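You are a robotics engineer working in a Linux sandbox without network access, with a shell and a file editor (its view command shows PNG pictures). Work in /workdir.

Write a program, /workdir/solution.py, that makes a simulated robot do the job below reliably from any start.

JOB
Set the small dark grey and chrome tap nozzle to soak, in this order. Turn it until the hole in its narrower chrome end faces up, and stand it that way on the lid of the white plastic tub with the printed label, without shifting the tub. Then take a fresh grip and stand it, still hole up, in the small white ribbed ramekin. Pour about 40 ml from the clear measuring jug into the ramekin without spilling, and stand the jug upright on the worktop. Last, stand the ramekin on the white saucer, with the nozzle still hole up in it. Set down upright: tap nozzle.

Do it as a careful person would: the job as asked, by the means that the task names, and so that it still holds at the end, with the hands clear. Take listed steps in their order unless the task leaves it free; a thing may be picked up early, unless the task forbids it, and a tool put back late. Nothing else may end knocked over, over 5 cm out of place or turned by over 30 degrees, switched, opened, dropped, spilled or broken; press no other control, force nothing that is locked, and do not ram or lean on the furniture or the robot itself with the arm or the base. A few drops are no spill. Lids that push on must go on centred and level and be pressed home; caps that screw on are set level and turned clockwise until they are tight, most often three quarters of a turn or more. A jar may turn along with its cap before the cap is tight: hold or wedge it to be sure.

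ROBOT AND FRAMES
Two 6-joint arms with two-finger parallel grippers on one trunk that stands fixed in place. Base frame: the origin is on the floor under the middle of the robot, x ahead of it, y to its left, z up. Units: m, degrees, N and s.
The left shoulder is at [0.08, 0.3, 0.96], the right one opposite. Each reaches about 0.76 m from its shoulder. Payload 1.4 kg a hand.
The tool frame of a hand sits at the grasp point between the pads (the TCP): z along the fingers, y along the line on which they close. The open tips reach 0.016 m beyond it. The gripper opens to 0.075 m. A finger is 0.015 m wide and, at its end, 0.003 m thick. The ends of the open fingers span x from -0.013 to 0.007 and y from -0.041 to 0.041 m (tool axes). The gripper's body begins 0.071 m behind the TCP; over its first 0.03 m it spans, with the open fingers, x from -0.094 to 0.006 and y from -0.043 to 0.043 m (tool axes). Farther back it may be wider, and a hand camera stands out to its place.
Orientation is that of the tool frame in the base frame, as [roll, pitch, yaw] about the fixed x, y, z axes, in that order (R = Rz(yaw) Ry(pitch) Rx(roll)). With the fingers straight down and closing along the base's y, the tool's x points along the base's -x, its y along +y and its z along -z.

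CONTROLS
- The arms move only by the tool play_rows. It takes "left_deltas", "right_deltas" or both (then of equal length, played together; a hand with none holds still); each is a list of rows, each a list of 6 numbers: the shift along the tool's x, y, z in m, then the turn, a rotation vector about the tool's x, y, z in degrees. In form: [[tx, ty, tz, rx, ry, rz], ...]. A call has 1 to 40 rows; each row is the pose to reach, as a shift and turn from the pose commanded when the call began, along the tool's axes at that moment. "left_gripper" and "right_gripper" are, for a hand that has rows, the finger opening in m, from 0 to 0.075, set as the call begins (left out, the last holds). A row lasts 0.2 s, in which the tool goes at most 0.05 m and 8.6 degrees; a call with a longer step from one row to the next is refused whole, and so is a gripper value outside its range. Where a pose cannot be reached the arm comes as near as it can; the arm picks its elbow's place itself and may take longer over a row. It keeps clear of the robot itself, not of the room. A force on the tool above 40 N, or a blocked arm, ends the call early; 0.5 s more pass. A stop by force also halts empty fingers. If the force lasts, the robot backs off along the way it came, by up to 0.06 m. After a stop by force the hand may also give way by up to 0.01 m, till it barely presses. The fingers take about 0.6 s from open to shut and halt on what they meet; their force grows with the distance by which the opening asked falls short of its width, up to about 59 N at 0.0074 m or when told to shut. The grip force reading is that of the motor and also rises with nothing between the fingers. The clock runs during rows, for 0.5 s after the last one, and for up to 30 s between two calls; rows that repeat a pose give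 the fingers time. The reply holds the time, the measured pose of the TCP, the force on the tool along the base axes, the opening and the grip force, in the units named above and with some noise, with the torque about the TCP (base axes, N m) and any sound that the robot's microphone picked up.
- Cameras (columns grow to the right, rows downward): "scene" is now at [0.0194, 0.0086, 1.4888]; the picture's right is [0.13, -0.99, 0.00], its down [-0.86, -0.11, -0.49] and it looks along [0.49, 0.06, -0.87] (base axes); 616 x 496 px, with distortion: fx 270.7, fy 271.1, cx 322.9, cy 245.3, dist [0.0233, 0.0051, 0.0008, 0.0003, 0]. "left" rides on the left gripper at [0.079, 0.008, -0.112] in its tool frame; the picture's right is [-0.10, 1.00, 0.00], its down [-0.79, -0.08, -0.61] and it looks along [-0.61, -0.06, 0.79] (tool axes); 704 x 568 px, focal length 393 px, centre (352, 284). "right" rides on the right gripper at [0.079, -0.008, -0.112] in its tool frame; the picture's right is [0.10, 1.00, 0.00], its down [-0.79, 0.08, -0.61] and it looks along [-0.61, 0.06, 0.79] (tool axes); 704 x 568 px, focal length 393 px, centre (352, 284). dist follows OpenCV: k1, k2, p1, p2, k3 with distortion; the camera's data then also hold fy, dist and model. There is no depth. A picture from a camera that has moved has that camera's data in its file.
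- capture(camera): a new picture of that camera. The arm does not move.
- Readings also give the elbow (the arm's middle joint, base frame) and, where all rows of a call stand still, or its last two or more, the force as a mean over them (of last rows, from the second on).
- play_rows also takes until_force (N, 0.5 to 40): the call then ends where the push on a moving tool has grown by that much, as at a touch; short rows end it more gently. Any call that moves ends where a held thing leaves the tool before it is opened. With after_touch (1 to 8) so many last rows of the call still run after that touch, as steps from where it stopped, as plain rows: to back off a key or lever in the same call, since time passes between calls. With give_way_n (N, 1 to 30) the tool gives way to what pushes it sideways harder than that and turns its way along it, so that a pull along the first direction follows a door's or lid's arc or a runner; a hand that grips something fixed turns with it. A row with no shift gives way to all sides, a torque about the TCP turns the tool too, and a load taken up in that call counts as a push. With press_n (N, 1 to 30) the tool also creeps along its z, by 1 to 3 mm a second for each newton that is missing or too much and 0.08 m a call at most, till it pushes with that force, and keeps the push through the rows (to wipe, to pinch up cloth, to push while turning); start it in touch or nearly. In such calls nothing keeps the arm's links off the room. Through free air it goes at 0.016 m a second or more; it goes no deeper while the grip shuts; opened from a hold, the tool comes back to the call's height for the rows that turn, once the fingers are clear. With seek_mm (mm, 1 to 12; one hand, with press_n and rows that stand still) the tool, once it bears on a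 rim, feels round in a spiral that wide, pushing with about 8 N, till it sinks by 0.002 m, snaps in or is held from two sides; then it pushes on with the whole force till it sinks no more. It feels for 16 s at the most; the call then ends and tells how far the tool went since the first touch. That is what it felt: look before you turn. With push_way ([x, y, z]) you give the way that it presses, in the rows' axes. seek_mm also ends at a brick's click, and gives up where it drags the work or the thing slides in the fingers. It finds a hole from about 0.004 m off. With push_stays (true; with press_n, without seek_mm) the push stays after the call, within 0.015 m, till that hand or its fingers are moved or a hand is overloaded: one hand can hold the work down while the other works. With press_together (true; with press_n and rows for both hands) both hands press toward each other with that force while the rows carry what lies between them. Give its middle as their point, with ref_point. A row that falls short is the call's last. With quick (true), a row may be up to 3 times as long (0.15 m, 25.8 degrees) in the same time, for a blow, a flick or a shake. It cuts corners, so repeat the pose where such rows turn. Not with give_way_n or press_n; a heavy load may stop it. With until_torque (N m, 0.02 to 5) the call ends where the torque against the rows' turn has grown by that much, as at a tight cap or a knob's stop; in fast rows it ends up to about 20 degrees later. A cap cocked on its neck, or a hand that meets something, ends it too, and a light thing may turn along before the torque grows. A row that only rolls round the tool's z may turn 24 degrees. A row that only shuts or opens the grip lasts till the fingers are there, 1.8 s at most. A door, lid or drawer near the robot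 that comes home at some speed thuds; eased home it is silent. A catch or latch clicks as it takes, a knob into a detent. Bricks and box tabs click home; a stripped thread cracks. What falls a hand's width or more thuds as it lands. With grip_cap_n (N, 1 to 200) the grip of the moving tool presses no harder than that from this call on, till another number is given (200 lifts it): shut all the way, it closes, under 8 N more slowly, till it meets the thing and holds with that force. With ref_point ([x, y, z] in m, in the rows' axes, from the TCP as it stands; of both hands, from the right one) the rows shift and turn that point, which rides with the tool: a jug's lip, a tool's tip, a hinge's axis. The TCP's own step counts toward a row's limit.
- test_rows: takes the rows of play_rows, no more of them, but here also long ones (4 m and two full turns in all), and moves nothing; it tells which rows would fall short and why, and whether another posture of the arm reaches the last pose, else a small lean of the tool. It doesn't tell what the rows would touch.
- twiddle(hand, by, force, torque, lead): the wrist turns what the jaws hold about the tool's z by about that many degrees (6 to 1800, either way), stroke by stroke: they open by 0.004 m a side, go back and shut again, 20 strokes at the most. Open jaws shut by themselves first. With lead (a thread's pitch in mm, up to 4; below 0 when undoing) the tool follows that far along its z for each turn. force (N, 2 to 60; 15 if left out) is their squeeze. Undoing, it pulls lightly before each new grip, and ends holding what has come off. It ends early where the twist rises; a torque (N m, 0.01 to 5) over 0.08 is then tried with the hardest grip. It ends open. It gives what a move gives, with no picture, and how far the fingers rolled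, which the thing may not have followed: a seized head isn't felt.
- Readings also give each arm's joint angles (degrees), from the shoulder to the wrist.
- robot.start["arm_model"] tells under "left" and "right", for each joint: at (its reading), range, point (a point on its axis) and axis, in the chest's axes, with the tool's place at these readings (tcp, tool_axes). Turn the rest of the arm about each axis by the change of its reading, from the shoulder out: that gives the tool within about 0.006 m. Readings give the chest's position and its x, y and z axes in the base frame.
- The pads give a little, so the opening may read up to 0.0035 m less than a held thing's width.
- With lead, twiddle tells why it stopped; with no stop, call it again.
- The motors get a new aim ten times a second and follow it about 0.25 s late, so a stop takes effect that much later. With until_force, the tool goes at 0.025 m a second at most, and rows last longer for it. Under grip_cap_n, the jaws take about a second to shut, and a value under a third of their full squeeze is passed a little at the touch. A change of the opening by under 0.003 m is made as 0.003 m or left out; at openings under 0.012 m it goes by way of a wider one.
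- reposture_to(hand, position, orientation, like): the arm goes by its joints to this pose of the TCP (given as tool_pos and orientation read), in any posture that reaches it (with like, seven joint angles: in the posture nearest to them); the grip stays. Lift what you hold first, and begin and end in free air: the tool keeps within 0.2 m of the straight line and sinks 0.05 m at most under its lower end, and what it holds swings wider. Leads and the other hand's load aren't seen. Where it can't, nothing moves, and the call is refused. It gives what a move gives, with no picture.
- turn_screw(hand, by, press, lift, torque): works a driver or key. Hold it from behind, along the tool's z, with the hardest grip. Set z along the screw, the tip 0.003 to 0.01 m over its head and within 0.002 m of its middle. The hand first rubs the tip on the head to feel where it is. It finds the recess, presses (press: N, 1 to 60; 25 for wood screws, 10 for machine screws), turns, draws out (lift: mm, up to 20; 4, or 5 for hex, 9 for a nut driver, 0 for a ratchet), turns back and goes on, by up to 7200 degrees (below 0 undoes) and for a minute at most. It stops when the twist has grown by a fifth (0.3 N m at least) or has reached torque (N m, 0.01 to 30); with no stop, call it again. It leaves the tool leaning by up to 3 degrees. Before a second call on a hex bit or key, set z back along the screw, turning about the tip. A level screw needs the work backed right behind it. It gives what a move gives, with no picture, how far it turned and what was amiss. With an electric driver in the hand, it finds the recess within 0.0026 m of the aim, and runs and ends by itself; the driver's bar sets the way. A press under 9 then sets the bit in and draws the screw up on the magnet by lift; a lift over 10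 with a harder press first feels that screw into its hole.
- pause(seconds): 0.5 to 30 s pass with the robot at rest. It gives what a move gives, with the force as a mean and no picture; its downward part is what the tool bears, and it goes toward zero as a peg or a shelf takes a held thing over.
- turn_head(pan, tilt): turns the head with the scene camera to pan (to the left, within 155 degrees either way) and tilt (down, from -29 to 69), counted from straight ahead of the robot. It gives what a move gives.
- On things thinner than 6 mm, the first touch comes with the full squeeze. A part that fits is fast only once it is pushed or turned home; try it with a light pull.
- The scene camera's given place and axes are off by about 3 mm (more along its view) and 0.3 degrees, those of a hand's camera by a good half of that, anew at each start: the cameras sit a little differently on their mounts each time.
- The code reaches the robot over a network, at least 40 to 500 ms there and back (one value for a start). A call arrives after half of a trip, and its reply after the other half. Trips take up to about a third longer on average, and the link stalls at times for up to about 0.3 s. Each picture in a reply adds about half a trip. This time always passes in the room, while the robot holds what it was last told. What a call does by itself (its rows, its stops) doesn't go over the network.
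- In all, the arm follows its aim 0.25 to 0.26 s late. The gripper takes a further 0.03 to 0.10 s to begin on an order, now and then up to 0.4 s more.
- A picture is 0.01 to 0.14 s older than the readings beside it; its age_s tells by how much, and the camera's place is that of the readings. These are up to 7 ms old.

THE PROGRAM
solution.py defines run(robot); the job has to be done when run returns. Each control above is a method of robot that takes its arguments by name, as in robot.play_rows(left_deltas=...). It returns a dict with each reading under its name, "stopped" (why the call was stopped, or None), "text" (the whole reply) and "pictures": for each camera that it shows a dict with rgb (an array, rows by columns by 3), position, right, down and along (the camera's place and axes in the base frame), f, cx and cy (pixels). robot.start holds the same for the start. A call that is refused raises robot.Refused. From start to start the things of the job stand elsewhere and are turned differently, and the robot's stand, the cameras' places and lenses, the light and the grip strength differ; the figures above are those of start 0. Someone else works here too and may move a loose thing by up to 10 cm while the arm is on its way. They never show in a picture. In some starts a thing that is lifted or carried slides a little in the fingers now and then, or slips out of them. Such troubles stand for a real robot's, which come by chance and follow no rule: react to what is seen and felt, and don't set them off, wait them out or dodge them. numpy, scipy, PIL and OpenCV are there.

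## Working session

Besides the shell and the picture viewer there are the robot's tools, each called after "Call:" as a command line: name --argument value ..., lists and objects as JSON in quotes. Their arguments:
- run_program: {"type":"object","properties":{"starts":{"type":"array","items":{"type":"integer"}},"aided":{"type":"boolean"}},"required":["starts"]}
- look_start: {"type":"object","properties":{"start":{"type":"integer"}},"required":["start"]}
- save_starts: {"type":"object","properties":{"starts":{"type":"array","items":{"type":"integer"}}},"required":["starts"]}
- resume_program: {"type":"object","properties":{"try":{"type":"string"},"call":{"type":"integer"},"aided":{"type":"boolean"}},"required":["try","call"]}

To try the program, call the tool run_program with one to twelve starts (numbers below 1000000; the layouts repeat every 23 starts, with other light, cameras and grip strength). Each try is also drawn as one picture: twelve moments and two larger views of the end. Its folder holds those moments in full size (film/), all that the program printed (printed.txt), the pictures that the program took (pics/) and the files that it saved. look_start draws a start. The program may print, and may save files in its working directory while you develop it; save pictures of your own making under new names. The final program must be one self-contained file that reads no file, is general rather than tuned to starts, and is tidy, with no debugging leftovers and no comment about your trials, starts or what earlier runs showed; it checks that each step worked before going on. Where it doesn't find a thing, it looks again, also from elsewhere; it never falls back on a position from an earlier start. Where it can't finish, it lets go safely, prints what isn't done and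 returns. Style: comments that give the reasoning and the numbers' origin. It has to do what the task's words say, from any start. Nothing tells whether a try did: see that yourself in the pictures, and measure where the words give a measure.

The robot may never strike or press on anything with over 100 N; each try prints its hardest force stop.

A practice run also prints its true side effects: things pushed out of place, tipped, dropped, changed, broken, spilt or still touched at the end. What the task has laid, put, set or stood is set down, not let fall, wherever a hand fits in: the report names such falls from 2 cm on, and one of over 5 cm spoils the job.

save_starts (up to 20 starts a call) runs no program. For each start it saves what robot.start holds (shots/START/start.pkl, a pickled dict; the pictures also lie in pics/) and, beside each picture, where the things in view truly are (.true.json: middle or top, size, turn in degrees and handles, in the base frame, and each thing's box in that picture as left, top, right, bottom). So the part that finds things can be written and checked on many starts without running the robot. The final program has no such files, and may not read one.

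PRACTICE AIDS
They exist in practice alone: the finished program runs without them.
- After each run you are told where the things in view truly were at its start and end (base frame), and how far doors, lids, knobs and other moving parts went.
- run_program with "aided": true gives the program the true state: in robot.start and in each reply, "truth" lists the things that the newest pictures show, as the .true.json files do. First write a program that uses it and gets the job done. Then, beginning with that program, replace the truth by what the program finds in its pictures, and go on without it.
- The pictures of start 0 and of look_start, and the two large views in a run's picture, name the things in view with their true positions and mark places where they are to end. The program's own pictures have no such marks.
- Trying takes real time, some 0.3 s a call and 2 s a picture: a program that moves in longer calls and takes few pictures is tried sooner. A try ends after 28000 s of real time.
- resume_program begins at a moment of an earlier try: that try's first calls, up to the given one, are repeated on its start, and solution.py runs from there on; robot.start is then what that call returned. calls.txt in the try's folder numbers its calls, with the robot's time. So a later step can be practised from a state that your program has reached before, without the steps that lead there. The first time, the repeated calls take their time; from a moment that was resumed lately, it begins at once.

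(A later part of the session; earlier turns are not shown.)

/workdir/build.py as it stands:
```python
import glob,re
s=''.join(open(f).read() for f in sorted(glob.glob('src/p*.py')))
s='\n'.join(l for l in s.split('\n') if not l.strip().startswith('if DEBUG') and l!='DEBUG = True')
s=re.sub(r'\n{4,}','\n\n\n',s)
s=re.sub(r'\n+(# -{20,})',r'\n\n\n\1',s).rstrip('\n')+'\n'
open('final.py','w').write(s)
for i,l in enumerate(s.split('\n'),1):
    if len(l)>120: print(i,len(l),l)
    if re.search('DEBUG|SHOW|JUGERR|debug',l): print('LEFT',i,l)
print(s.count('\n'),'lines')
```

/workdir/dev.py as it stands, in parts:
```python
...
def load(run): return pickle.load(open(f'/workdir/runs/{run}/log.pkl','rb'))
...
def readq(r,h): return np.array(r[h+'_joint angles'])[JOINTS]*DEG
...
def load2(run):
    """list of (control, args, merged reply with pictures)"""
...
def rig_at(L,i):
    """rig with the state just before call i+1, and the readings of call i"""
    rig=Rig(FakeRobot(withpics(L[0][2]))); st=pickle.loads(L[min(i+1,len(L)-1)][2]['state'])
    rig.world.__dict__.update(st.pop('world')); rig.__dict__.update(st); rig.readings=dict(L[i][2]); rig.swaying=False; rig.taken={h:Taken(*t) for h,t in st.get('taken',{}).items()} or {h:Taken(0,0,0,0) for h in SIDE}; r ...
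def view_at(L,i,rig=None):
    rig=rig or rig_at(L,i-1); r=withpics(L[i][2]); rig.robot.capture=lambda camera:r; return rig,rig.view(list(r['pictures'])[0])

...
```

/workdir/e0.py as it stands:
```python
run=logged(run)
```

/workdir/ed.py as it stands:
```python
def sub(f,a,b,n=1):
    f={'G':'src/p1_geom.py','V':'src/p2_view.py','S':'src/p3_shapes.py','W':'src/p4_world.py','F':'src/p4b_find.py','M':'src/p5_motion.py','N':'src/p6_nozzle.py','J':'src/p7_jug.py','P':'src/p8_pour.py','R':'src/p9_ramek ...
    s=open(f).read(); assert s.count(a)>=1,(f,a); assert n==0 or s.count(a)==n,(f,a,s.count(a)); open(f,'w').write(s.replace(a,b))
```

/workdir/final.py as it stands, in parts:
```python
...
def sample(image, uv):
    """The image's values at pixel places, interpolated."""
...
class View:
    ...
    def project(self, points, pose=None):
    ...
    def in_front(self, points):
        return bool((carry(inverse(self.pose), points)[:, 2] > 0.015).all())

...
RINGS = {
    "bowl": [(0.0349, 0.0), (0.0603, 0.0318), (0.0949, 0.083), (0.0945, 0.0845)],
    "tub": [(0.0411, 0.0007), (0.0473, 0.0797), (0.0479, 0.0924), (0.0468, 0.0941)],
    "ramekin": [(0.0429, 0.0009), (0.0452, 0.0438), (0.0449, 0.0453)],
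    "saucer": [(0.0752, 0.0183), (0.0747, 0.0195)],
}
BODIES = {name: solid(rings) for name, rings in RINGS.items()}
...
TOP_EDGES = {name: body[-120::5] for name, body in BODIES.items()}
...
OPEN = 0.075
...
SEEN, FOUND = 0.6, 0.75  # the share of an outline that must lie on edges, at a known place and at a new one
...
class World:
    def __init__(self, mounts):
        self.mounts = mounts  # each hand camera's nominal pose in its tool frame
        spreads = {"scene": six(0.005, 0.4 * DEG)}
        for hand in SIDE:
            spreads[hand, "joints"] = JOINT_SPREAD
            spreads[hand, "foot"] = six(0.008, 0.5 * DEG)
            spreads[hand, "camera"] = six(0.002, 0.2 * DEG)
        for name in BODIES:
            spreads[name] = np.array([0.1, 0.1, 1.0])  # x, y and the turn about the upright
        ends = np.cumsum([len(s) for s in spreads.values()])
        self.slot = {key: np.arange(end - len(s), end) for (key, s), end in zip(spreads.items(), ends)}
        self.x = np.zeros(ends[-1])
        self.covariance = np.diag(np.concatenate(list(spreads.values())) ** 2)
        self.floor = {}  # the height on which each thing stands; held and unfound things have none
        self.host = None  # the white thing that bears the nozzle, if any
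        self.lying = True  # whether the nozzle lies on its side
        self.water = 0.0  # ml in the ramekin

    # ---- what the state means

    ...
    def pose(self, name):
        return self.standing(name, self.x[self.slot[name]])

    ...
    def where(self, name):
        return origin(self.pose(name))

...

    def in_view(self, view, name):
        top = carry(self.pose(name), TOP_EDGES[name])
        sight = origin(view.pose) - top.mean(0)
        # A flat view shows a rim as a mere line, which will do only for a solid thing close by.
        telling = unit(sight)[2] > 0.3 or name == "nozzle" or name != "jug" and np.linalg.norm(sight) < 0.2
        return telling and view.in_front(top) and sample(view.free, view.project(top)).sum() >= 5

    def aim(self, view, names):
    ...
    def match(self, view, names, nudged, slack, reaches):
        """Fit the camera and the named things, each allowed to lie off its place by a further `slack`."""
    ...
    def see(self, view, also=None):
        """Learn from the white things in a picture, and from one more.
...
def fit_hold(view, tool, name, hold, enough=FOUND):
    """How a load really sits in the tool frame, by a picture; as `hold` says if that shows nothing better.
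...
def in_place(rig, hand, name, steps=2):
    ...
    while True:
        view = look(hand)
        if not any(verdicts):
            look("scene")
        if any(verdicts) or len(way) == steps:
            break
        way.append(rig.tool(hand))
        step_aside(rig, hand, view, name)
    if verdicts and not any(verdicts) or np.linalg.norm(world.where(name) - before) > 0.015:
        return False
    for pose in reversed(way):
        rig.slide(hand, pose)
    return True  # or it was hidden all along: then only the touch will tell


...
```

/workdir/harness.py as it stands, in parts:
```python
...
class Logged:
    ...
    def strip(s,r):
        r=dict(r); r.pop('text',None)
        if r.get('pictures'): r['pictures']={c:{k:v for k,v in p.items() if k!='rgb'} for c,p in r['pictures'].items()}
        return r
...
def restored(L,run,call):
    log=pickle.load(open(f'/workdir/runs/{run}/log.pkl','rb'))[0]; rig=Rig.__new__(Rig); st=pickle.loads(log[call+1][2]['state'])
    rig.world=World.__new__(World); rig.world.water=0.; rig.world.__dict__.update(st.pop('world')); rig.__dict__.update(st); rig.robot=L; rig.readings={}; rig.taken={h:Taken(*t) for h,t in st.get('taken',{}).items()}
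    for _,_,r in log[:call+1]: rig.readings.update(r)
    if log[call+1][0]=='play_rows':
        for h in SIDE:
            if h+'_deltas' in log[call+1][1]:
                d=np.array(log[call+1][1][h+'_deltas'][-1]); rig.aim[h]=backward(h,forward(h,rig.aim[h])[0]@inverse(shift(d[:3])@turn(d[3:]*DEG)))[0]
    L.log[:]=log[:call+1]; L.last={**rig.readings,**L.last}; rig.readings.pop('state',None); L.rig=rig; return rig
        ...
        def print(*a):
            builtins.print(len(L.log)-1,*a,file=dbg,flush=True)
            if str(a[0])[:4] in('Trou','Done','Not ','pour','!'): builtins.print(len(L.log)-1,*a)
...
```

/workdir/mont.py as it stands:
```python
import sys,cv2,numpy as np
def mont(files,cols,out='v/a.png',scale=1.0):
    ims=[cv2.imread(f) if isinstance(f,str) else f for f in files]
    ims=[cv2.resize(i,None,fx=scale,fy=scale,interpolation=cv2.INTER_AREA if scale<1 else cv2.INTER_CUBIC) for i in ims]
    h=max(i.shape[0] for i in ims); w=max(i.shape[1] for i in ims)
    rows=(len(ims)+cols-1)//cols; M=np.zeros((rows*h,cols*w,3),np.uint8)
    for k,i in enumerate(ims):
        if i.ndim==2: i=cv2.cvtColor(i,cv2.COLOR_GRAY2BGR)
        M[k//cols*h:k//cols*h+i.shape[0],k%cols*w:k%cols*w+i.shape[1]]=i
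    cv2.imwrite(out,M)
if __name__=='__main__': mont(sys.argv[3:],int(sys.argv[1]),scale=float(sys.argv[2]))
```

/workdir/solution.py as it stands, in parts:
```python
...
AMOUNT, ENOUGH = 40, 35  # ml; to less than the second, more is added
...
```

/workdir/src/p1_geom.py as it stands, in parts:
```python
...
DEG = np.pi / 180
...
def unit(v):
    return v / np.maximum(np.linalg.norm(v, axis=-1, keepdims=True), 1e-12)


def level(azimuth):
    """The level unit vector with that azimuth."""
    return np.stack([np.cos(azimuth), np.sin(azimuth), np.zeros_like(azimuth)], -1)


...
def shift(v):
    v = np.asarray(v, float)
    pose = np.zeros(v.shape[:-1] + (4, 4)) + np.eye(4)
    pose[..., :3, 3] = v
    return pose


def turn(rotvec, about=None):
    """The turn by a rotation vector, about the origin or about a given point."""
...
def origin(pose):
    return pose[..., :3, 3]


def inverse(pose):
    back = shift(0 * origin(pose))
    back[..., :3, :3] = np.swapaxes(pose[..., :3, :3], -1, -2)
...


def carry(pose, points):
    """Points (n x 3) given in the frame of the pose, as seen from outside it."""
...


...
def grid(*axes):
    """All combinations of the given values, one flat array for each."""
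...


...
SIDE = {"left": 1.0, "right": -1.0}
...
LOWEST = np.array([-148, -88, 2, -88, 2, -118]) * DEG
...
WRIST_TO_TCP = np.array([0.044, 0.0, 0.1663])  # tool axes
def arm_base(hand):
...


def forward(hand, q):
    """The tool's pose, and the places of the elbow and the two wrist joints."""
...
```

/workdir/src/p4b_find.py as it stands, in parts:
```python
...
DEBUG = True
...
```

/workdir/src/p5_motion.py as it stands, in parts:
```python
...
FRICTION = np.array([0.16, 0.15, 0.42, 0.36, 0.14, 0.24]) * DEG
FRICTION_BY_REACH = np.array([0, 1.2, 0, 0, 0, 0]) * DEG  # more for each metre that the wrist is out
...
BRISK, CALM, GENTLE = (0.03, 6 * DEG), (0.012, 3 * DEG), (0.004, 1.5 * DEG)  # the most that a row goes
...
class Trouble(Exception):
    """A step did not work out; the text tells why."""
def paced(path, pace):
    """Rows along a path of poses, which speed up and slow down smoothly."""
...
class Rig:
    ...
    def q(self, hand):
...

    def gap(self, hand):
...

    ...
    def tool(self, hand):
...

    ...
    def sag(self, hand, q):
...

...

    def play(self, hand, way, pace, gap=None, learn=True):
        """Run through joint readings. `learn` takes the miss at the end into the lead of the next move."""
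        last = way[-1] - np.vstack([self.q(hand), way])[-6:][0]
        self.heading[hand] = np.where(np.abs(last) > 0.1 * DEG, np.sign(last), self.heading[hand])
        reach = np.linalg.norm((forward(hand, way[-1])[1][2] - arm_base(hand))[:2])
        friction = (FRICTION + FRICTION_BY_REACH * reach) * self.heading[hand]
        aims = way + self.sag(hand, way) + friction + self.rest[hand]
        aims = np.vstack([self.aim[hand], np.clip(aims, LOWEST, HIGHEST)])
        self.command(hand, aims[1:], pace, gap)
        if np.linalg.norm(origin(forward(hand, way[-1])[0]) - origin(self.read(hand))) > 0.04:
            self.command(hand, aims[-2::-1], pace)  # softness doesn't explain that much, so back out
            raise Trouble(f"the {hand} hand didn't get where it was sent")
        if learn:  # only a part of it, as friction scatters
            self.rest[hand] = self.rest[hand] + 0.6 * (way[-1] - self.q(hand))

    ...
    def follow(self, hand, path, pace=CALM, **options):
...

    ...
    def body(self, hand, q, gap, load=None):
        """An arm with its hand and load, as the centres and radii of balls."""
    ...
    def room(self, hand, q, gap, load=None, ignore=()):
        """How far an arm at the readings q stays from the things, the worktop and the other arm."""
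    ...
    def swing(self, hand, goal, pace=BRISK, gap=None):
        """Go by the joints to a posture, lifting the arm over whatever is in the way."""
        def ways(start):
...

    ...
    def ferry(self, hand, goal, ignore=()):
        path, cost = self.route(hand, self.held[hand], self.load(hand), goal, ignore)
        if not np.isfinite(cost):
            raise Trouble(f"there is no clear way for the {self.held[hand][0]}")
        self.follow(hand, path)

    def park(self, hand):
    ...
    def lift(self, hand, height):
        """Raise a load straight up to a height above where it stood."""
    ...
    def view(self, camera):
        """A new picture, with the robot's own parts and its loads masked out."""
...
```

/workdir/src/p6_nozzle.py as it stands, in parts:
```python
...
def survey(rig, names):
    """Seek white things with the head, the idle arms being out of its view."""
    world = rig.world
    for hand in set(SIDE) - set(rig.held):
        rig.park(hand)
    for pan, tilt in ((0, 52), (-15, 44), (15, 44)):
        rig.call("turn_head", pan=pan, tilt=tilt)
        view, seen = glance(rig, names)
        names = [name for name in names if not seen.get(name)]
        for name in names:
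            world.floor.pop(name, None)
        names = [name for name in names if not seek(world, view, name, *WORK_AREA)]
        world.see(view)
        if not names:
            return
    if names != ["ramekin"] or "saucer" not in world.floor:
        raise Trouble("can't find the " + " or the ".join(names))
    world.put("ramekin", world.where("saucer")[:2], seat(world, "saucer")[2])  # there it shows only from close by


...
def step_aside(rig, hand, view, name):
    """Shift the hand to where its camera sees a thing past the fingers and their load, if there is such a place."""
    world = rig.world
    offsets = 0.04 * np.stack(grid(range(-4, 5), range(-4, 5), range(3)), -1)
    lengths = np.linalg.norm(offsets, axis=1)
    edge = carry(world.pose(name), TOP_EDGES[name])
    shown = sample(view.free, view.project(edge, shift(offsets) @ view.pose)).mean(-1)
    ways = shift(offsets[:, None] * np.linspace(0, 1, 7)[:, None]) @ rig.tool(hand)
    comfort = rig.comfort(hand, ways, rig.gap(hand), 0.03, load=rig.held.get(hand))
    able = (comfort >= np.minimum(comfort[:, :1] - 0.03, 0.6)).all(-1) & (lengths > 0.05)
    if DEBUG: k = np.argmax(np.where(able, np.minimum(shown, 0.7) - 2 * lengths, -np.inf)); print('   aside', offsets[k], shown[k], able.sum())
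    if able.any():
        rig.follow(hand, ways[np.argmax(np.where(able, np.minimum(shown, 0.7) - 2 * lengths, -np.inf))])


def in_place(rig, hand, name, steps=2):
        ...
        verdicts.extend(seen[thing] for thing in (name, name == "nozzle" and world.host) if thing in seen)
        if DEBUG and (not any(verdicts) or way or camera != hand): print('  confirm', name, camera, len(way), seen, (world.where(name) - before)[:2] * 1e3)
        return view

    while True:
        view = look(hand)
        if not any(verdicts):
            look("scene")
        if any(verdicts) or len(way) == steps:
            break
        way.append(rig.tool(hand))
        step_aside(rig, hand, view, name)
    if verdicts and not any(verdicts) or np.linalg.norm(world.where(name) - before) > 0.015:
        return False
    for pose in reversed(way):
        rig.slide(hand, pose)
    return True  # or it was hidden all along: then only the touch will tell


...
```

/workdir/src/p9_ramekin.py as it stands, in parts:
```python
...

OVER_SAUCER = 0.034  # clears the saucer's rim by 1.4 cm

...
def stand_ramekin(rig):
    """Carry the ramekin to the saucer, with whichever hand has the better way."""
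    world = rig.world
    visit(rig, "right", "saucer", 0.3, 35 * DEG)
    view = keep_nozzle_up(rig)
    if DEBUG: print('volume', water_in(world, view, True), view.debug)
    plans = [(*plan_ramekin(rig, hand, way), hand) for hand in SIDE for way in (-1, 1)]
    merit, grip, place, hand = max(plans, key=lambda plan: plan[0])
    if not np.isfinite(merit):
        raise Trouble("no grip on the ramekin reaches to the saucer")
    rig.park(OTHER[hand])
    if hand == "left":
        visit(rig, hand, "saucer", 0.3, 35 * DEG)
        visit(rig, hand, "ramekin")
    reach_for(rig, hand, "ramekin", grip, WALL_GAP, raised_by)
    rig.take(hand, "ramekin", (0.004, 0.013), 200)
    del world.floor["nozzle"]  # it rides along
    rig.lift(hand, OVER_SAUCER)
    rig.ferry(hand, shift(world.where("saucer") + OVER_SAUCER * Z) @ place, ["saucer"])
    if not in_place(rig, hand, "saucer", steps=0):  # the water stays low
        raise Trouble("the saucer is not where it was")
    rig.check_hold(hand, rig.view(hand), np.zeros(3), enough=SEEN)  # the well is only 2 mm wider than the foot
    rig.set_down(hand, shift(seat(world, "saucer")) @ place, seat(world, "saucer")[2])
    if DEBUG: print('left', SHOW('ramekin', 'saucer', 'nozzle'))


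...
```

View /workdir/v/a.png

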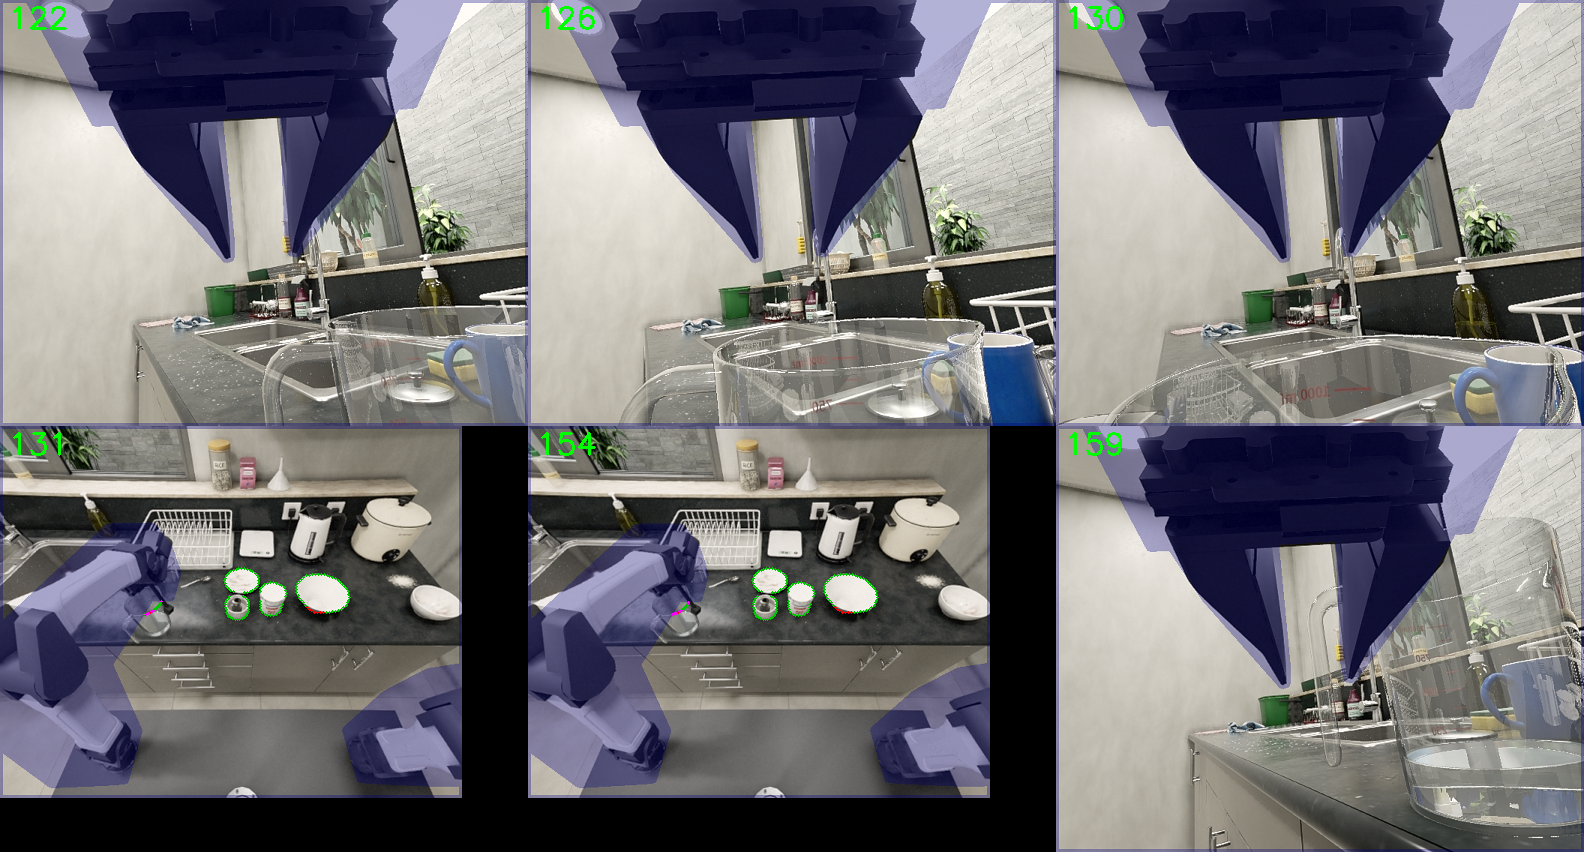

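```bash
cd /workdir; cat > t104.py <<'E'
from dev import *
for run in sys.argv[1:]:
  for d in sorted(glob.glob(f'runs/{run}*')):
    log=load(d[5:])[0]; out=[]
    for i in range(2,len(log)):
        n,kw,r=log[i]
        if n!='play_rows': continue
        h='left' if 'left_deltas' in kw else 'right'; st=pickle.loads(r['state']); D=np.array(kw[h+'_deltas'])
        D=shift(D[:,:3])@turn(D[:,3:]*DEG); P=forward(h,st['aim'][h])[0]@inverse(D[-1])@D
        w=np.linalg.norm((origin(P@shift(-WRIST_TO_TCP))-arm_base(h))[:,:2],axis=1).min()
        if w<.13: out.append(f"{i}{h[0]}:{w:.2f}")
    print(d[5:],out)
E
python t104.py 030 038
```

```text
030_start126 []
030_start127 []
030_start128 ['94l:0.10']
030_start129 ['207l:0.10']
030_start130 ['112l:0.03', '195l:0.03']
030_start131 ['90l:0.04']
030_start132 []
030_start133 ['92l:0.09', '178l:0.07']
030_start134 []
030_start135 []
038_start138 []
038_start139 ['157l:0.06', '246l:0.00', '247l:0.00', '248l:0.00']
038_start140 []
038_start141 ['2l:0.13', '120l:0.05', '207l:0.07']
038_start142 ['122l:0.10', '211l:0.10']
038_start143 ['122l:0.08', '206l:0.04']
038_start144 ['98l:0.04', '182l:0.05']
038_start145 ['123l:0.06', '211l:0.07']
038_start146 []
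038_start147 ['121l:0.07', '210l:0.12']
038_start148 ['122l:0.03', '205l:0.04']
038_start149 ['122l:0.04', '201l:0.12']
```

```bash
cd /workdir; cat > /tmp/e2.py <<'E'
from ed import sub
sub('M','''        """The posture with the shoulder tipped back until the hand and its load are above a height."""
        postures = q - np.arange(0, max(q[1] - LOWEST[1] - 8 * DEG, DEG), 2 * DEG)[:, None] * np.eye(6)[1]
        centres, radii = self.body(hand, postures, OPEN, self.held.get(hand))
''','''        """The posture with the shoulder tipped back until the hand and its load are above a height.

        Where that would bring the wrist over the arm's foot, and the arm might swing round, the elbow opens too.
        """
        opened, tipped = grid(np.arange(0, 61, 10) * DEG, np.arange(0, 120, 2) * DEG)
        postures = q - np.outer(tipped, np.eye(6)[1]) - np.outer(opened, np.eye(6)[2])
        ahead = (forward(hand, postures)[1][:, 2] - arm_base(hand)) @ level(-SIDE[hand] * q[0])
        able = (ahead > min(ahead[0], 0.12)) & (postures - LOWEST > 8 * DEG)[:, 1:3].all(1)
        postures = np.vstack([q, postures[able]])
        centres, radii = self.body(hand, postures, OPEN, self.held.get(hand))
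''')
E
PYTHONPATH=. python /tmp/e2.py
cat > t105.py <<'E'
from dev import *
for a in sys.argv[1:]:
    run,i=a.split(':'); i=int(i); L,_=load2(run); rig=rig_at(L,i-1); h='left'
    j=i
    while len(L[j][1][h+'_deltas'])==40: j+=1
    goal=readq(L[j][2],h)
    def play(hand,way,pace,gap=None):
        w=np.linalg.norm((forward(h,way)[1][:,2]-arm_base(h))[:,:2],axis=1).min(); room=rig.room(h,way,max(rig.gap(h),gap or 0))
        print(a,'rows before',sum(len(L[k][1][h+'_deltas']) for k in range(i,j+1)),'now',len(paced(forward(h,way)[0],BRISK)),'wrist',round(w,3),'room',(room[::5]*1e3).round().astype(int),'min q',(way.min(0)/DEG).round()[1:3])
    rig.play=play; t=time.time()
    try: rig.swing(h,goal,BRISK,L[i][1].get(h+'_gripper'))
    except Trouble as t: print(a,t)
E
python t105.py 030_start130:112 030_start130:195 030_start131:90 038_start139:157 038_start141:120 038_start141:207 038_start143:206 038_start144:98 038_start144:182 038_start145:123 038_start148:122 038_start148:205 038_start149:122 038_start147:121
python - <<'E'
from dev import *
L,_=load2('038_start139'); rig=rig_at(L,245); h='left'
def play(hand,way,pace,gap=None):
    w=np.linalg.norm((forward(h,way)[1][:,2]-arm_base(h))[:,:2],axis=1).min(); room=rig.room(h,way,OPEN); print(w,(room[::5]*1e3).round(),(way.min(0)/DEG).round())
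rig.play=play; t=time.time(); rig.swing(h,readq(L[248][2],h),BRISK,OPEN); print(time.time()-t)
E
```

```text
030_start130:112 rows before 38 now 33 wrist 0.152 room [ 73  97 121 144 163 197 203 198 202 135  98   5] min q [-42.  56.]
030_start130:195 rows before 38 now 18 wrist 0.209 room [ 5  5  7 29 54 61 64 65] min q [-27.  56.]
030_start131:90 rows before 35 now 29 wrist 0.182 room [ 74  88 101 115 125 156 169 160 159 105  86   1] min q [-37.  55.]
038_start139:157 rows before 25 now 16 wrist 0.154 room [47 60 70 80 88 89 87 85 84 51 24 17] min q [-35. 104.]
038_start141:120 rows before 23 now 12 wrist 0.145 room [47 51 54 58 61 33 22 20] min q [-49. 135.]
038_start141:207 rows before 28 now 26 wrist 0.165 room [  5   4  71 102 125 122 130  93] min q [-42.  60.]
038_start143:206 rows before 34 now 22 wrist 0.159 room [ 6  7 24 67 95 95 94 81] min q [-45.  60.]
038_start144:98 rows before 28 now 11 wrist 0.182 room [46 47 51 55 59 31 19 17] min q [-36. 133.]
038_start144:182 rows before 34 now 32 wrist 0.182 room [ -1  29  75 124 183 179 188 183 161 138 115  92] min q [-34.  62.]
038_start145:123 rows before 29 now 18 wrist 0.155 room [ 48  62  78  94 106 120 136 150 152 105  49  21] min q [-46. 126.]
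038_start148:122 rows before 28 now 19 wrist 0.124 room [ 47  62  78  94 107 127 147 157 160 118  55  20] min q [-55. 130.]
038_start148:205 rows before 35 now 22 wrist 0.16 room [  2   3  34  83 121 114 105  87] min q [-44.  55.]
038_start149:122 rows before 29 now 15 wrist 0.149 room [ 48  67  87 109 126  76  33  20] min q [-48. 133.]
038_start147:121 rows before 18 now 7 wrist 0.166 room [47 21 14 15] min q [-37. 133.]
0.15326026787784458 [ 3.  4. 26. 62. 83. 80. 72. 72.] [ -1. -36.  71.  56.  91.   1.]
0.10745501518249512
```

```bash
cd /workdir; cat > /tmp/e3.py <<'E'
from ed import sub
sub('M','''    def play(self, hand, way, pace, gap=None, learn=True):
        """Run through joint readings. `learn` takes the miss at the end into the lead of the next move."""
''','''    def play(self, hand, way, pace, gap=None, learn=True, high=False):
        """Run through joint readings. `learn` takes the miss at the end into the lead of the next move.

        A lead that suits the end of a way may put its middle 2 cm too low. With `high` the three joints
        that bear the weight are led upward whichever way they go, so the hand can only err upward.
        """
''')
sub('M','''        friction = (FRICTION + FRICTION_BY_REACH * reach) * self.heading[hand]
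        aims = way + self.sag(hand, way) + friction + self.rest[hand]
''','''        heading = np.where(high & np.isin(range(6), (1, 2, 3)), -1, self.heading[hand])
        aims = way + self.sag(hand, way) + (FRICTION + FRICTION_BY_REACH * reach) * heading + self.rest[hand]
''')
sub('M','''            raise Trouble(f"there is no clear way for the {self.held[hand][0]}")
        self.follow(hand, path)
''','''            raise Trouble(f"there is no clear way for the {self.held[hand][0]}")
        self.follow(hand, path, learn=False, high=True)
''')
sub('R','''OVER_SAUCER = 0.034  # clears the saucer's rim by 1.4 cm''','''OVER_SAUCER = 0.036  # clears the saucer's rim by 1.6 cm''')
sub('R','''    rig.lift(hand, OVER_SAUCER)
    rig.ferry(hand, shift(world.where("saucer") + OVER_SAUCER * Z) @ place, ["saucer"])
''','''    rig.lift(hand, OVER_SAUCER)
    # Pinched at one side it droops by up to 10 degrees, and it is its lowest edge that has to clear the saucer.
    hanging = rig.tool(hand) @ fit_hold(rig.view(hand), rig.tool(hand), "ramekin", rig.held[hand][1], SEEN)
    height = OVER_SAUCER + np.clip(rig.load(hand)[2, 3] - carry(hanging, BODIES["ramekin"])[:, 2].min(), 0, 0.015)
    if DEBUG: print('   height', height, rig.load(hand)[2, 3])
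    rig.lift(hand, height)
    rig.ferry(hand, shift(world.where("saucer") + height * Z) @ place, ["saucer"])
''')
sub('W','''    def in_view(self, view, name):
        top = carry(self.pose(name), TOP_EDGES[name])
        sight = origin(view.pose) - top.mean(0)
        # A flat view shows a rim as a mere line, which will do only for a solid thing close by.
        telling = unit(sight)[2] > 0.3 or name == "nozzle" or name != "jug" and np.linalg.norm(sight) < 0.2
        return telling and view.in_front(top) and sample(view.free, view.project(top)).sum() >= 5
''','''    def shown(self, view, name, camera):
        """The share of a thing's top edge that a camera could make out, in one pose or in each of several."""
        top = carry(self.pose(name), TOP_EDGES[name])
        sight = origin(camera) - top.mean(0)
        # A flat view shows a rim as a mere line, which will do only for a solid thing close by.
        close = np.linalg.norm(sight, axis=-1) < {"jug": 0.0, "nozzle": np.inf}.get(name, 0.2)
        return sample(view.free, view.project(top, camera)).mean(-1) * (close | (unit(sight)[..., 2] > 0.3))

    def in_view(self, view, name):
        return view.in_front(carry(self.pose(name), TOP_EDGES[name])) and self.shown(view, name, view.pose) > 0.2
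''')
sub('N','''    world = rig.world
    offsets = 0.04 * np.stack(grid(range(-4, 5), range(-4, 5), range(3)), -1)
    lengths = np.linalg.norm(offsets, axis=1)
    edge = carry(world.pose(name), TOP_EDGES[name])
    shown = sample(view.free, view.project(edge, shift(offsets) @ view.pose)).mean(-1)
''','''    offsets = 0.04 * np.stack(grid(range(-4, 5), range(-4, 5), range(3)), -1)
    lengths = np.linalg.norm(offsets, axis=1)
    shown = rig.world.shown(view, name, shift(offsets) @ view.pose)
''')
sub('N','''& (lengths > 0.05)
''','''& (lengths > 0.05) & (shown > 0)
''')
sub('N','''    """Shift the hand to where its camera sees a thing past the fingers and their load, if there is such a place."""''','''    """Shift the hand to where its camera sees a thing past the fingers and their load. Tells whether it could."""''')
sub('N','''        rig.follow(hand, ways[np.argmax(np.where(able, np.minimum(shown, 0.7) - 2 * lengths, -np.inf))])
''','''        rig.follow(hand, ways[np.argmax(np.where(able, np.minimum(shown, 0.7) - 2 * lengths, -np.inf))])
    return able.any()
''')
sub('N','''        if any(verdicts) or len(way) == steps:
            break
        way.append(rig.tool(hand))
        step_aside(rig, hand, view, name)
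''','''        here = rig.tool(hand)
        if any(verdicts) or len(way) == steps or not step_aside(rig, hand, view, name):
            break
        way.append(here)
''')
E
PYTHONPATH=. python /tmp/e3.py; python - <<'E'
from dev import *
print({k:len(v) for k,v in TOP_EDGES.items()})
L,_=load2('038_start139')
for i in (122,159):
    rig,v=view_at(L,i); rig.follow=lambda *a:None; print(step_aside(rig,'left',v,'jug'))
import re
for d in sorted(glob.glob('runs/038*')):
    for l in open(d+'/dbg.txt'):
        if 'aside' in l and '139' not in d:
            i=int(l.split()[0])-1; L,_=load2(d[5:]); h=L[i][1]['camera']; rig,v=view_at(L,i); rig.follow=lambda *a:None; print(d,l.strip()); step_aside(rig,h,v,'tub')
E
grep -h confirm runs/038*/dbg.txt | awk '{print $3,$4,$5,$6,$7}' | sort | uniq -c
```

```text
{'bowl': 24, 'tub': 24, 'ramekin': 24, 'saucer': 24, 'nozzle': 24, 'jug': 24}
   aside [0.08 0.   0.04] 0.4583333333333333 9
True
   aside [-0.16 -0.16  0.  ] 0.0 0
False
runs/038_start138 43    aside [-0.08 -0.08  0.  ] 0.7916666666666666 29
   aside [-0.08 -0.08  0.  ] 0.7916666666666666 27
runs/038_start140 40    aside [-0.08 -0.04  0.  ] 0.6666666666666666 31
   aside [-0.08 -0.04  0.  ] 0.6666666666666666 30
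runs/038_start141 40    aside [-0.08 -0.04  0.  ] 0.6666666666666666 28
   aside [-0.08 -0.04  0.  ] 0.6666666666666666 27
runs/038_start142 42    aside [-0.08 -0.08  0.  ] 0.8333333333333334 33
   aside [-0.08 -0.08  0.  ] 0.8333333333333334 32
runs/038_start144 40    aside [-0.08 -0.04  0.  ] 0.6666666666666666 27
   aside [-0.08 -0.04  0.  ] 0.6666666666666666 25
runs/038_start145 42    aside [-0.08 -0.04  0.  ] 0.6666666666666666 28
   aside [-0.08 -0.04  0.  ] 0.6666666666666666 26
runs/038_start147 39    aside [-0.08 -0.08  0.  ] 0.7083333333333334 17
   aside [-0.08 -0.08  0.  ] 0.75 17
runs/038_start148 42    aside [-0.08 -0.04  0.  ] 0.6666666666666666 29
   aside [-0.08 -0.04  0.  ] 0.6666666666666666 27
runs/038_start149 39    aside [-0.08 -0.08  0.  ] 0.7916666666666666 33
   aside [-0.08 -0.08  0.  ] 0.7916666666666666 36
     25 jug left 0 {} [0.
      1 jug left 1 {} [0.0823
      1 jug left 1 {} [0.1621
      1 jug left 1 {} [0.581
      1 jug left 2 {} [0.1558
      1 jug left 2 {} [0.2855
      1 jug left 2 {} [0.9161
     25 jug scene 0 {'bowl': True,
      3 jug scene 1 {'bowl': True,
      3 jug scene 2 {'bowl': True,
      2 saucer right 0 {'saucer': False}
      1 saucer scene 0 {'bowl': True,
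      1 saucer scene 0 {'tub': True}
     10 tub right 0 {'bowl': True,
      1 tub right 0 {'saucer': True,
     10 tub right 1 {'bowl': True,
      5 tub scene 0 {'bowl': True,
      5 tub scene 0 {'bowl': True}
      1 tub scene 0 {'saucer': True,
```

```bash
cd /workdir; python - <<'E'
from dev import *
for d in sorted(glob.glob('runs/038*')):
    L,_=load2(d[5:]); out=[]
    for l in open(d+'/dbg.txt'):
        if 'confirm jug scene' in l:
            i=int(l.split()[0]); rig,v=view_at(L,i); W=rig.world
            names=[n for n in W.floor if (n in RINGS or n=='jug') and W.in_view(v,n)]
            s=W.match(v,names,np.zeros(6),.01,(20,12,7,4,3))[3]; s2=W.match(v,names,np.zeros(6),0,(12,6,3,3))[3]; out.append((s.get('jug'),s2.get('jug'),W.see(v,'jug').get('jug')))
    print(d[5:],out)
E
```

```text
038_start138 [((60, 59), (60, 59), True), ((92, 87), (92, 85), True)]
038_start139 [(None, None, None), (None, None, None), ((30, 12), (21, 11), False), (None, None, None), (None, None, None), ((27, 11), (20, 10), None), (None, None, None), (None, None, None), (None, None, None)]
038_start140 [((120, 104), (120, 103), True), ((95, 84), (95, 84), True)]
038_start141 [((120, 79), (120, 81), True), ((120, 82), (120, 84), True)]
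038_start142 [((120, 98), (120, 97), True), ((109, 89), (109, 90), True)]
038_start143 [((56, 51), (56, 51), True), ((98, 93), (98, 93), True)]
038_start144 [((120, 120), (120, 120), True), ((119, 119), (120, 120), True)]
038_start145 [((120, 113), (120, 115), True), ((120, 113), (120, 114), True)]
038_start146 [((120, 98), (120, 98), True), ((99, 82), (100, 82), True)]
038_start147 [((70, 53), (70, 51), True), ((99, 73), (100, 71), True)]
038_start148 [((93, 75), (92, 73), True), ((102, 82), (101, 82), True)]
038_start149 [((120, 104), (120, 104), True), ((120, 104), (120, 104), True)]
```

```bash
cd /workdir; cat > t106.py <<'E'
from dev import *
rng=np.random.default_rng(0); bad=[]; good=[]
for d in sorted(glob.glob('runs/038*')+glob.glob('runs/037*')+glob.glob('runs/036*')):
    L,_=load2(d[5:])
    for l in open(d+'/dbg.txt'):
        if 'confirm jug scene' in l:
            i=int(l.split()[0]); rig,v=view_at(L,i); W=rig.world; x0=W.x.copy()
            for k in range(6):
                W.x=x0.copy(); off=level(np.array(rng.uniform(-3.14,3.14)))*rng.uniform(.04,.1)*(k>0); W.x[W.slot['jug']]+=off
                names=[n for n in W.floor if (n in RINGS or n=='jug') and W.in_view(v,n)]
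                s=W.match(v,names,np.zeros(6),.01,(20,12,7,4,3))[3].get('jug')
                if s and s[0]>=30: (bad if k else good).append((round(s[1]/s[0],2),s[0]))
print(sorted(good)); b=np.array(bad); print(len(b),np.percentile(b[:,0],[10,25,50,75,90,95,100])); print(sorted(bad)[-15:])
E
python t106.py
```

```text
[(0.25, 106), (0.28, 120), (0.29, 111), (0.4, 30), (0.63, 120), (0.64, 114), (0.64, 120), (0.65, 120), (0.66, 120), (0.68, 120), (0.74, 99), (0.76, 70), (0.8, 102), (0.81, 93), (0.82, 45), (0.82, 109), (0.82, 120), (0.82, 120), (0.83, 99), (0.87, 120), (0.87, 120), (0.87, 120), (0.88, 95), (0.88, 120), (0.89, 120), (0.91, 56), (0.94, 120), (0.94, 120), (0.95, 92), (0.95, 98), (0.98, 60), (1.0, 119), (1.0, 120)]
178 [0.207  0.2725 0.35   0.4675 0.752  0.9215 1.    ]
[(0.83, 109), (0.84, 99), (0.87, 120), (0.88, 95), (0.88, 120), (0.92, 92), (0.93, 56), (0.93, 120), (0.95, 55), (0.95, 98), (0.95, 98), (0.95, 120), (0.98, 60), (1.0, 119), (1.0, 120)]
```

```bash
cd /workdir; cat > /tmp/e4.py <<'E'
from ed import sub
sub('N','''    if verdicts and not any(verdicts) or np.linalg.norm(world.where(name) - before) > 0.015:
        return False
''','''    # What seemed gone from this very place before, and yet was found here again, is only hard to make out.
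    faint = np.linalg.norm(world.missed.get(name, np.inf) - before) < 0.01
    if verdicts and not any(verdicts) and not faint or np.linalg.norm(world.where(name) - before) > 0.015:
        world.missed[name] = before
        return False
''')
sub('W','''        self.water = 0.0  # ml in the ramekin
''','''        self.water = 0.0  # ml in the ramekin
        self.missed = {}  # the place from which each thing last seemed to be gone
''')
sub('harness.py',"rig.world.water=0.;","rig.world.water=0.; rig.world.missed={};")
E
PYTHONPATH=. python /tmp/e4.py; python build.py; sed -n '/^def step_aside/,/^def reach_for/p' final.py; cat src/p*.py harness.py e0.py > solution.py; python -c "import solution, final"
```

```text
2235 lines
def step_aside(rig, hand, view, name):
    """Shift the hand to where its camera sees a thing past the fingers and their load. Tells whether it could."""
    offsets = 0.04 * np.stack(grid(range(-4, 5), range(-4, 5), range(3)), -1)
    lengths = np.linalg.norm(offsets, axis=1)
    shown = rig.world.shown(view, name, shift(offsets) @ view.pose)
    ways = shift(offsets[:, None] * np.linspace(0, 1, 7)[:, None]) @ rig.tool(hand)
    comfort = rig.comfort(hand, ways, rig.gap(hand), 0.03, load=rig.held.get(hand))
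    able = (comfort >= np.minimum(comfort[:, :1] - 0.03, 0.6)).all(-1) & (lengths > 0.05) & (shown > 0)
    if able.any():
        rig.follow(hand, ways[np.argmax(np.where(able, np.minimum(shown, 0.7) - 2 * lengths, -np.inf))])
    return able.any()


def in_place(rig, hand, name, steps=2):
    """Check that nobody has moved a thing that the hand is about to touch.

    The hand looks, then the head. If neither sees it there, the hand steps aside, as it may hide it.
    """
    world = rig.world
    before, way, verdicts = world.where(name), [], []

    def look(camera):
        view = rig.view(camera)
        seen = world.see(view, name)
        if seen.get(name) is False and "fallen" in world.features(name):  # its glint tells more than its edges
            seen[name] = find_nozzle(world, view, None, np.append(before[:2], WORKTOP), 0.004, True)[0] > 0.45
        verdicts.extend(seen[thing] for thing in (name, name == "nozzle" and world.host) if thing in seen)
        return view

    while True:
        view = look(hand)
        if not any(verdicts):
            look("scene")
        here = rig.tool(hand)
        if any(verdicts) or len(way) == steps or not step_aside(rig, hand, view, name):
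            break
        way.append(here)
    # What seemed gone from this very place before, and yet was found here again, is only hard to make out.
    faint = np.linalg.norm(world.missed.get(name, np.inf) - before) < 0.01
    if verdicts and not any(verdicts) and not faint or np.linalg.norm(world.where(name) - before) > 0.015:
        world.missed[name] = before
        return False
    for pose in reversed(way):
        rig.slide(hand, pose)
    return True  # or it was hidden all along: then only the touch will tell


def reach_for(rig, hand, name, grip, gap, back):
```

```bash
cd /workdir; for d in runs/038*; do echo $d $(grep -E "poured|volume" $d/dbg.txt | awk '{printf "%s %.1f ", $2,$3}'); done; for s in 146 147 145 140; do grep -E " t[0-9]|halt" runs/038_start$s/dbg.txt | cut -c1-52; echo; done
```

```text
runs/038_start138 poured 41.1 volume 44.9 volume 47.8
runs/038_start139 poured 39.2 volume 39.2 volume 36.3
runs/038_start140 poured 38.2 volume 38.2 volume 31.5
runs/038_start141 poured 41.1 volume 40.1 volume 36.3
runs/038_start142 poured 42.0 volume 41.1 volume 52.6
runs/038_start143 poured 40.1 volume 38.2 volume 39.2 volume 39.2 volume 39.2 volume 42.0
runs/038_start144 poured 42.0 volume 41.1 volume 47.8
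runs/038_start145 poured 43.0 volume 43.0 volume 39.2
runs/038_start146 poured 44.9 volume 47.8 volume 43.0
runs/038_start147 poured 45.9 volume 44.9 volume 49.7
runs/038_start148 poured 39.2 volume 41.1 volume 36.3
runs/038_start149 poured 41.1 volume 41.1 volume 36.3
170    t348.5 tilt 68.0 0.0 ml flow 0.0 (np.float64(
172    t350.4 tilt 68.5 9.4 ml flow 2.7 (np.float64(
174    t353.4 tilt 69.0 20.0 ml flow 3.6 (np.float64
176    t355.6 tilt 69.4 27.6 ml flow 2.6 (np.float64
178    t358.5 tilt 69.6 31.5 ml flow 2.3 (np.float64
180    t360.2 tilt 69.6 35.3 ml flow 2.6 (np.float64
182    t361.7 tilt 69.6 44.9 ml flow 4.2 (np.float64
185    halt 44.928000000000054

184    t396.5 tilt 70.0 0.0 ml flow 0.0 (np.float64(
186    t398.6 tilt 70.5 0.8 ml flow 0.4 (np.float64(
188    t400.6 tilt 71.0 4.6 ml flow 1.8 (np.float64(
190    t402.7 tilt 71.5 11.3 ml flow 4.0 (np.float64
192    t404.4 tilt 72.0 19.0 ml flow 4.0 (np.float64
194    t406.3 tilt 72.4 24.8 ml flow 3.0 (np.float64
196    t408.2 tilt 72.7 33.4 ml flow 2.8 (np.float64
199    halt 45.888000000000055

183    t369.6 tilt 68.0 0.0 ml flow 0.0 (np.float64(
185    t371.1 tilt 68.5 0.0 ml flow 0.0 (np.float64(
187    t372.8 tilt 69.0 0.8 ml flow 0.4 (np.float64(
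189    t374.6 tilt 69.5 8.4 ml flow 4.0 (np.float64(
191    t376.5 tilt 70.0 11.3 ml flow 1.3 (np.float64
193    t378.8 tilt 70.5 18.0 ml flow 4.5 (np.float64
195    t380.3 tilt 70.9 29.6 ml flow 5.3 (np.float64
197    t381.8 tilt 70.9 36.3 ml flow 4.2 (np.float64
200    halt 43.00800000000005

162    t334.5 tilt 68.0 0.0 ml flow 0.0 (np.float64(
164    t336.3 tilt 68.5 0.8 ml flow 0.4 (np.float64(
166    t338.2 tilt 69.0 8.4 ml flow 4.0 (np.float64(
168    t340.1 tilt 69.5 14.2 ml flow 2.2 (np.float64
170    t342.7 tilt 70.0 25.7 ml flow 4.2 (np.float64
172    t344.6 tilt 70.0 33.4 ml flow 2.8 (np.float64
175    halt 38.20800000000005
```

```bash
cd /workdir; cat > /tmp/e5.py <<'E'
from ed import sub
sub('P','world.water + rise < AMOUNT - 0.5 and','world.water + rise < AMOUNT - 1 and')
sub('P','(AMOUNT + 4 - before - on_its_way)','(AMOUNT + 2 - before - on_its_way)')
E
PYTHONPATH=. python /tmp/e5.py; python build.py; cp -r src bak/src9; cat src/p*.py harness.py e0.py > solution.py; python -c "import solution, final"
```

```text
2235 lines
```

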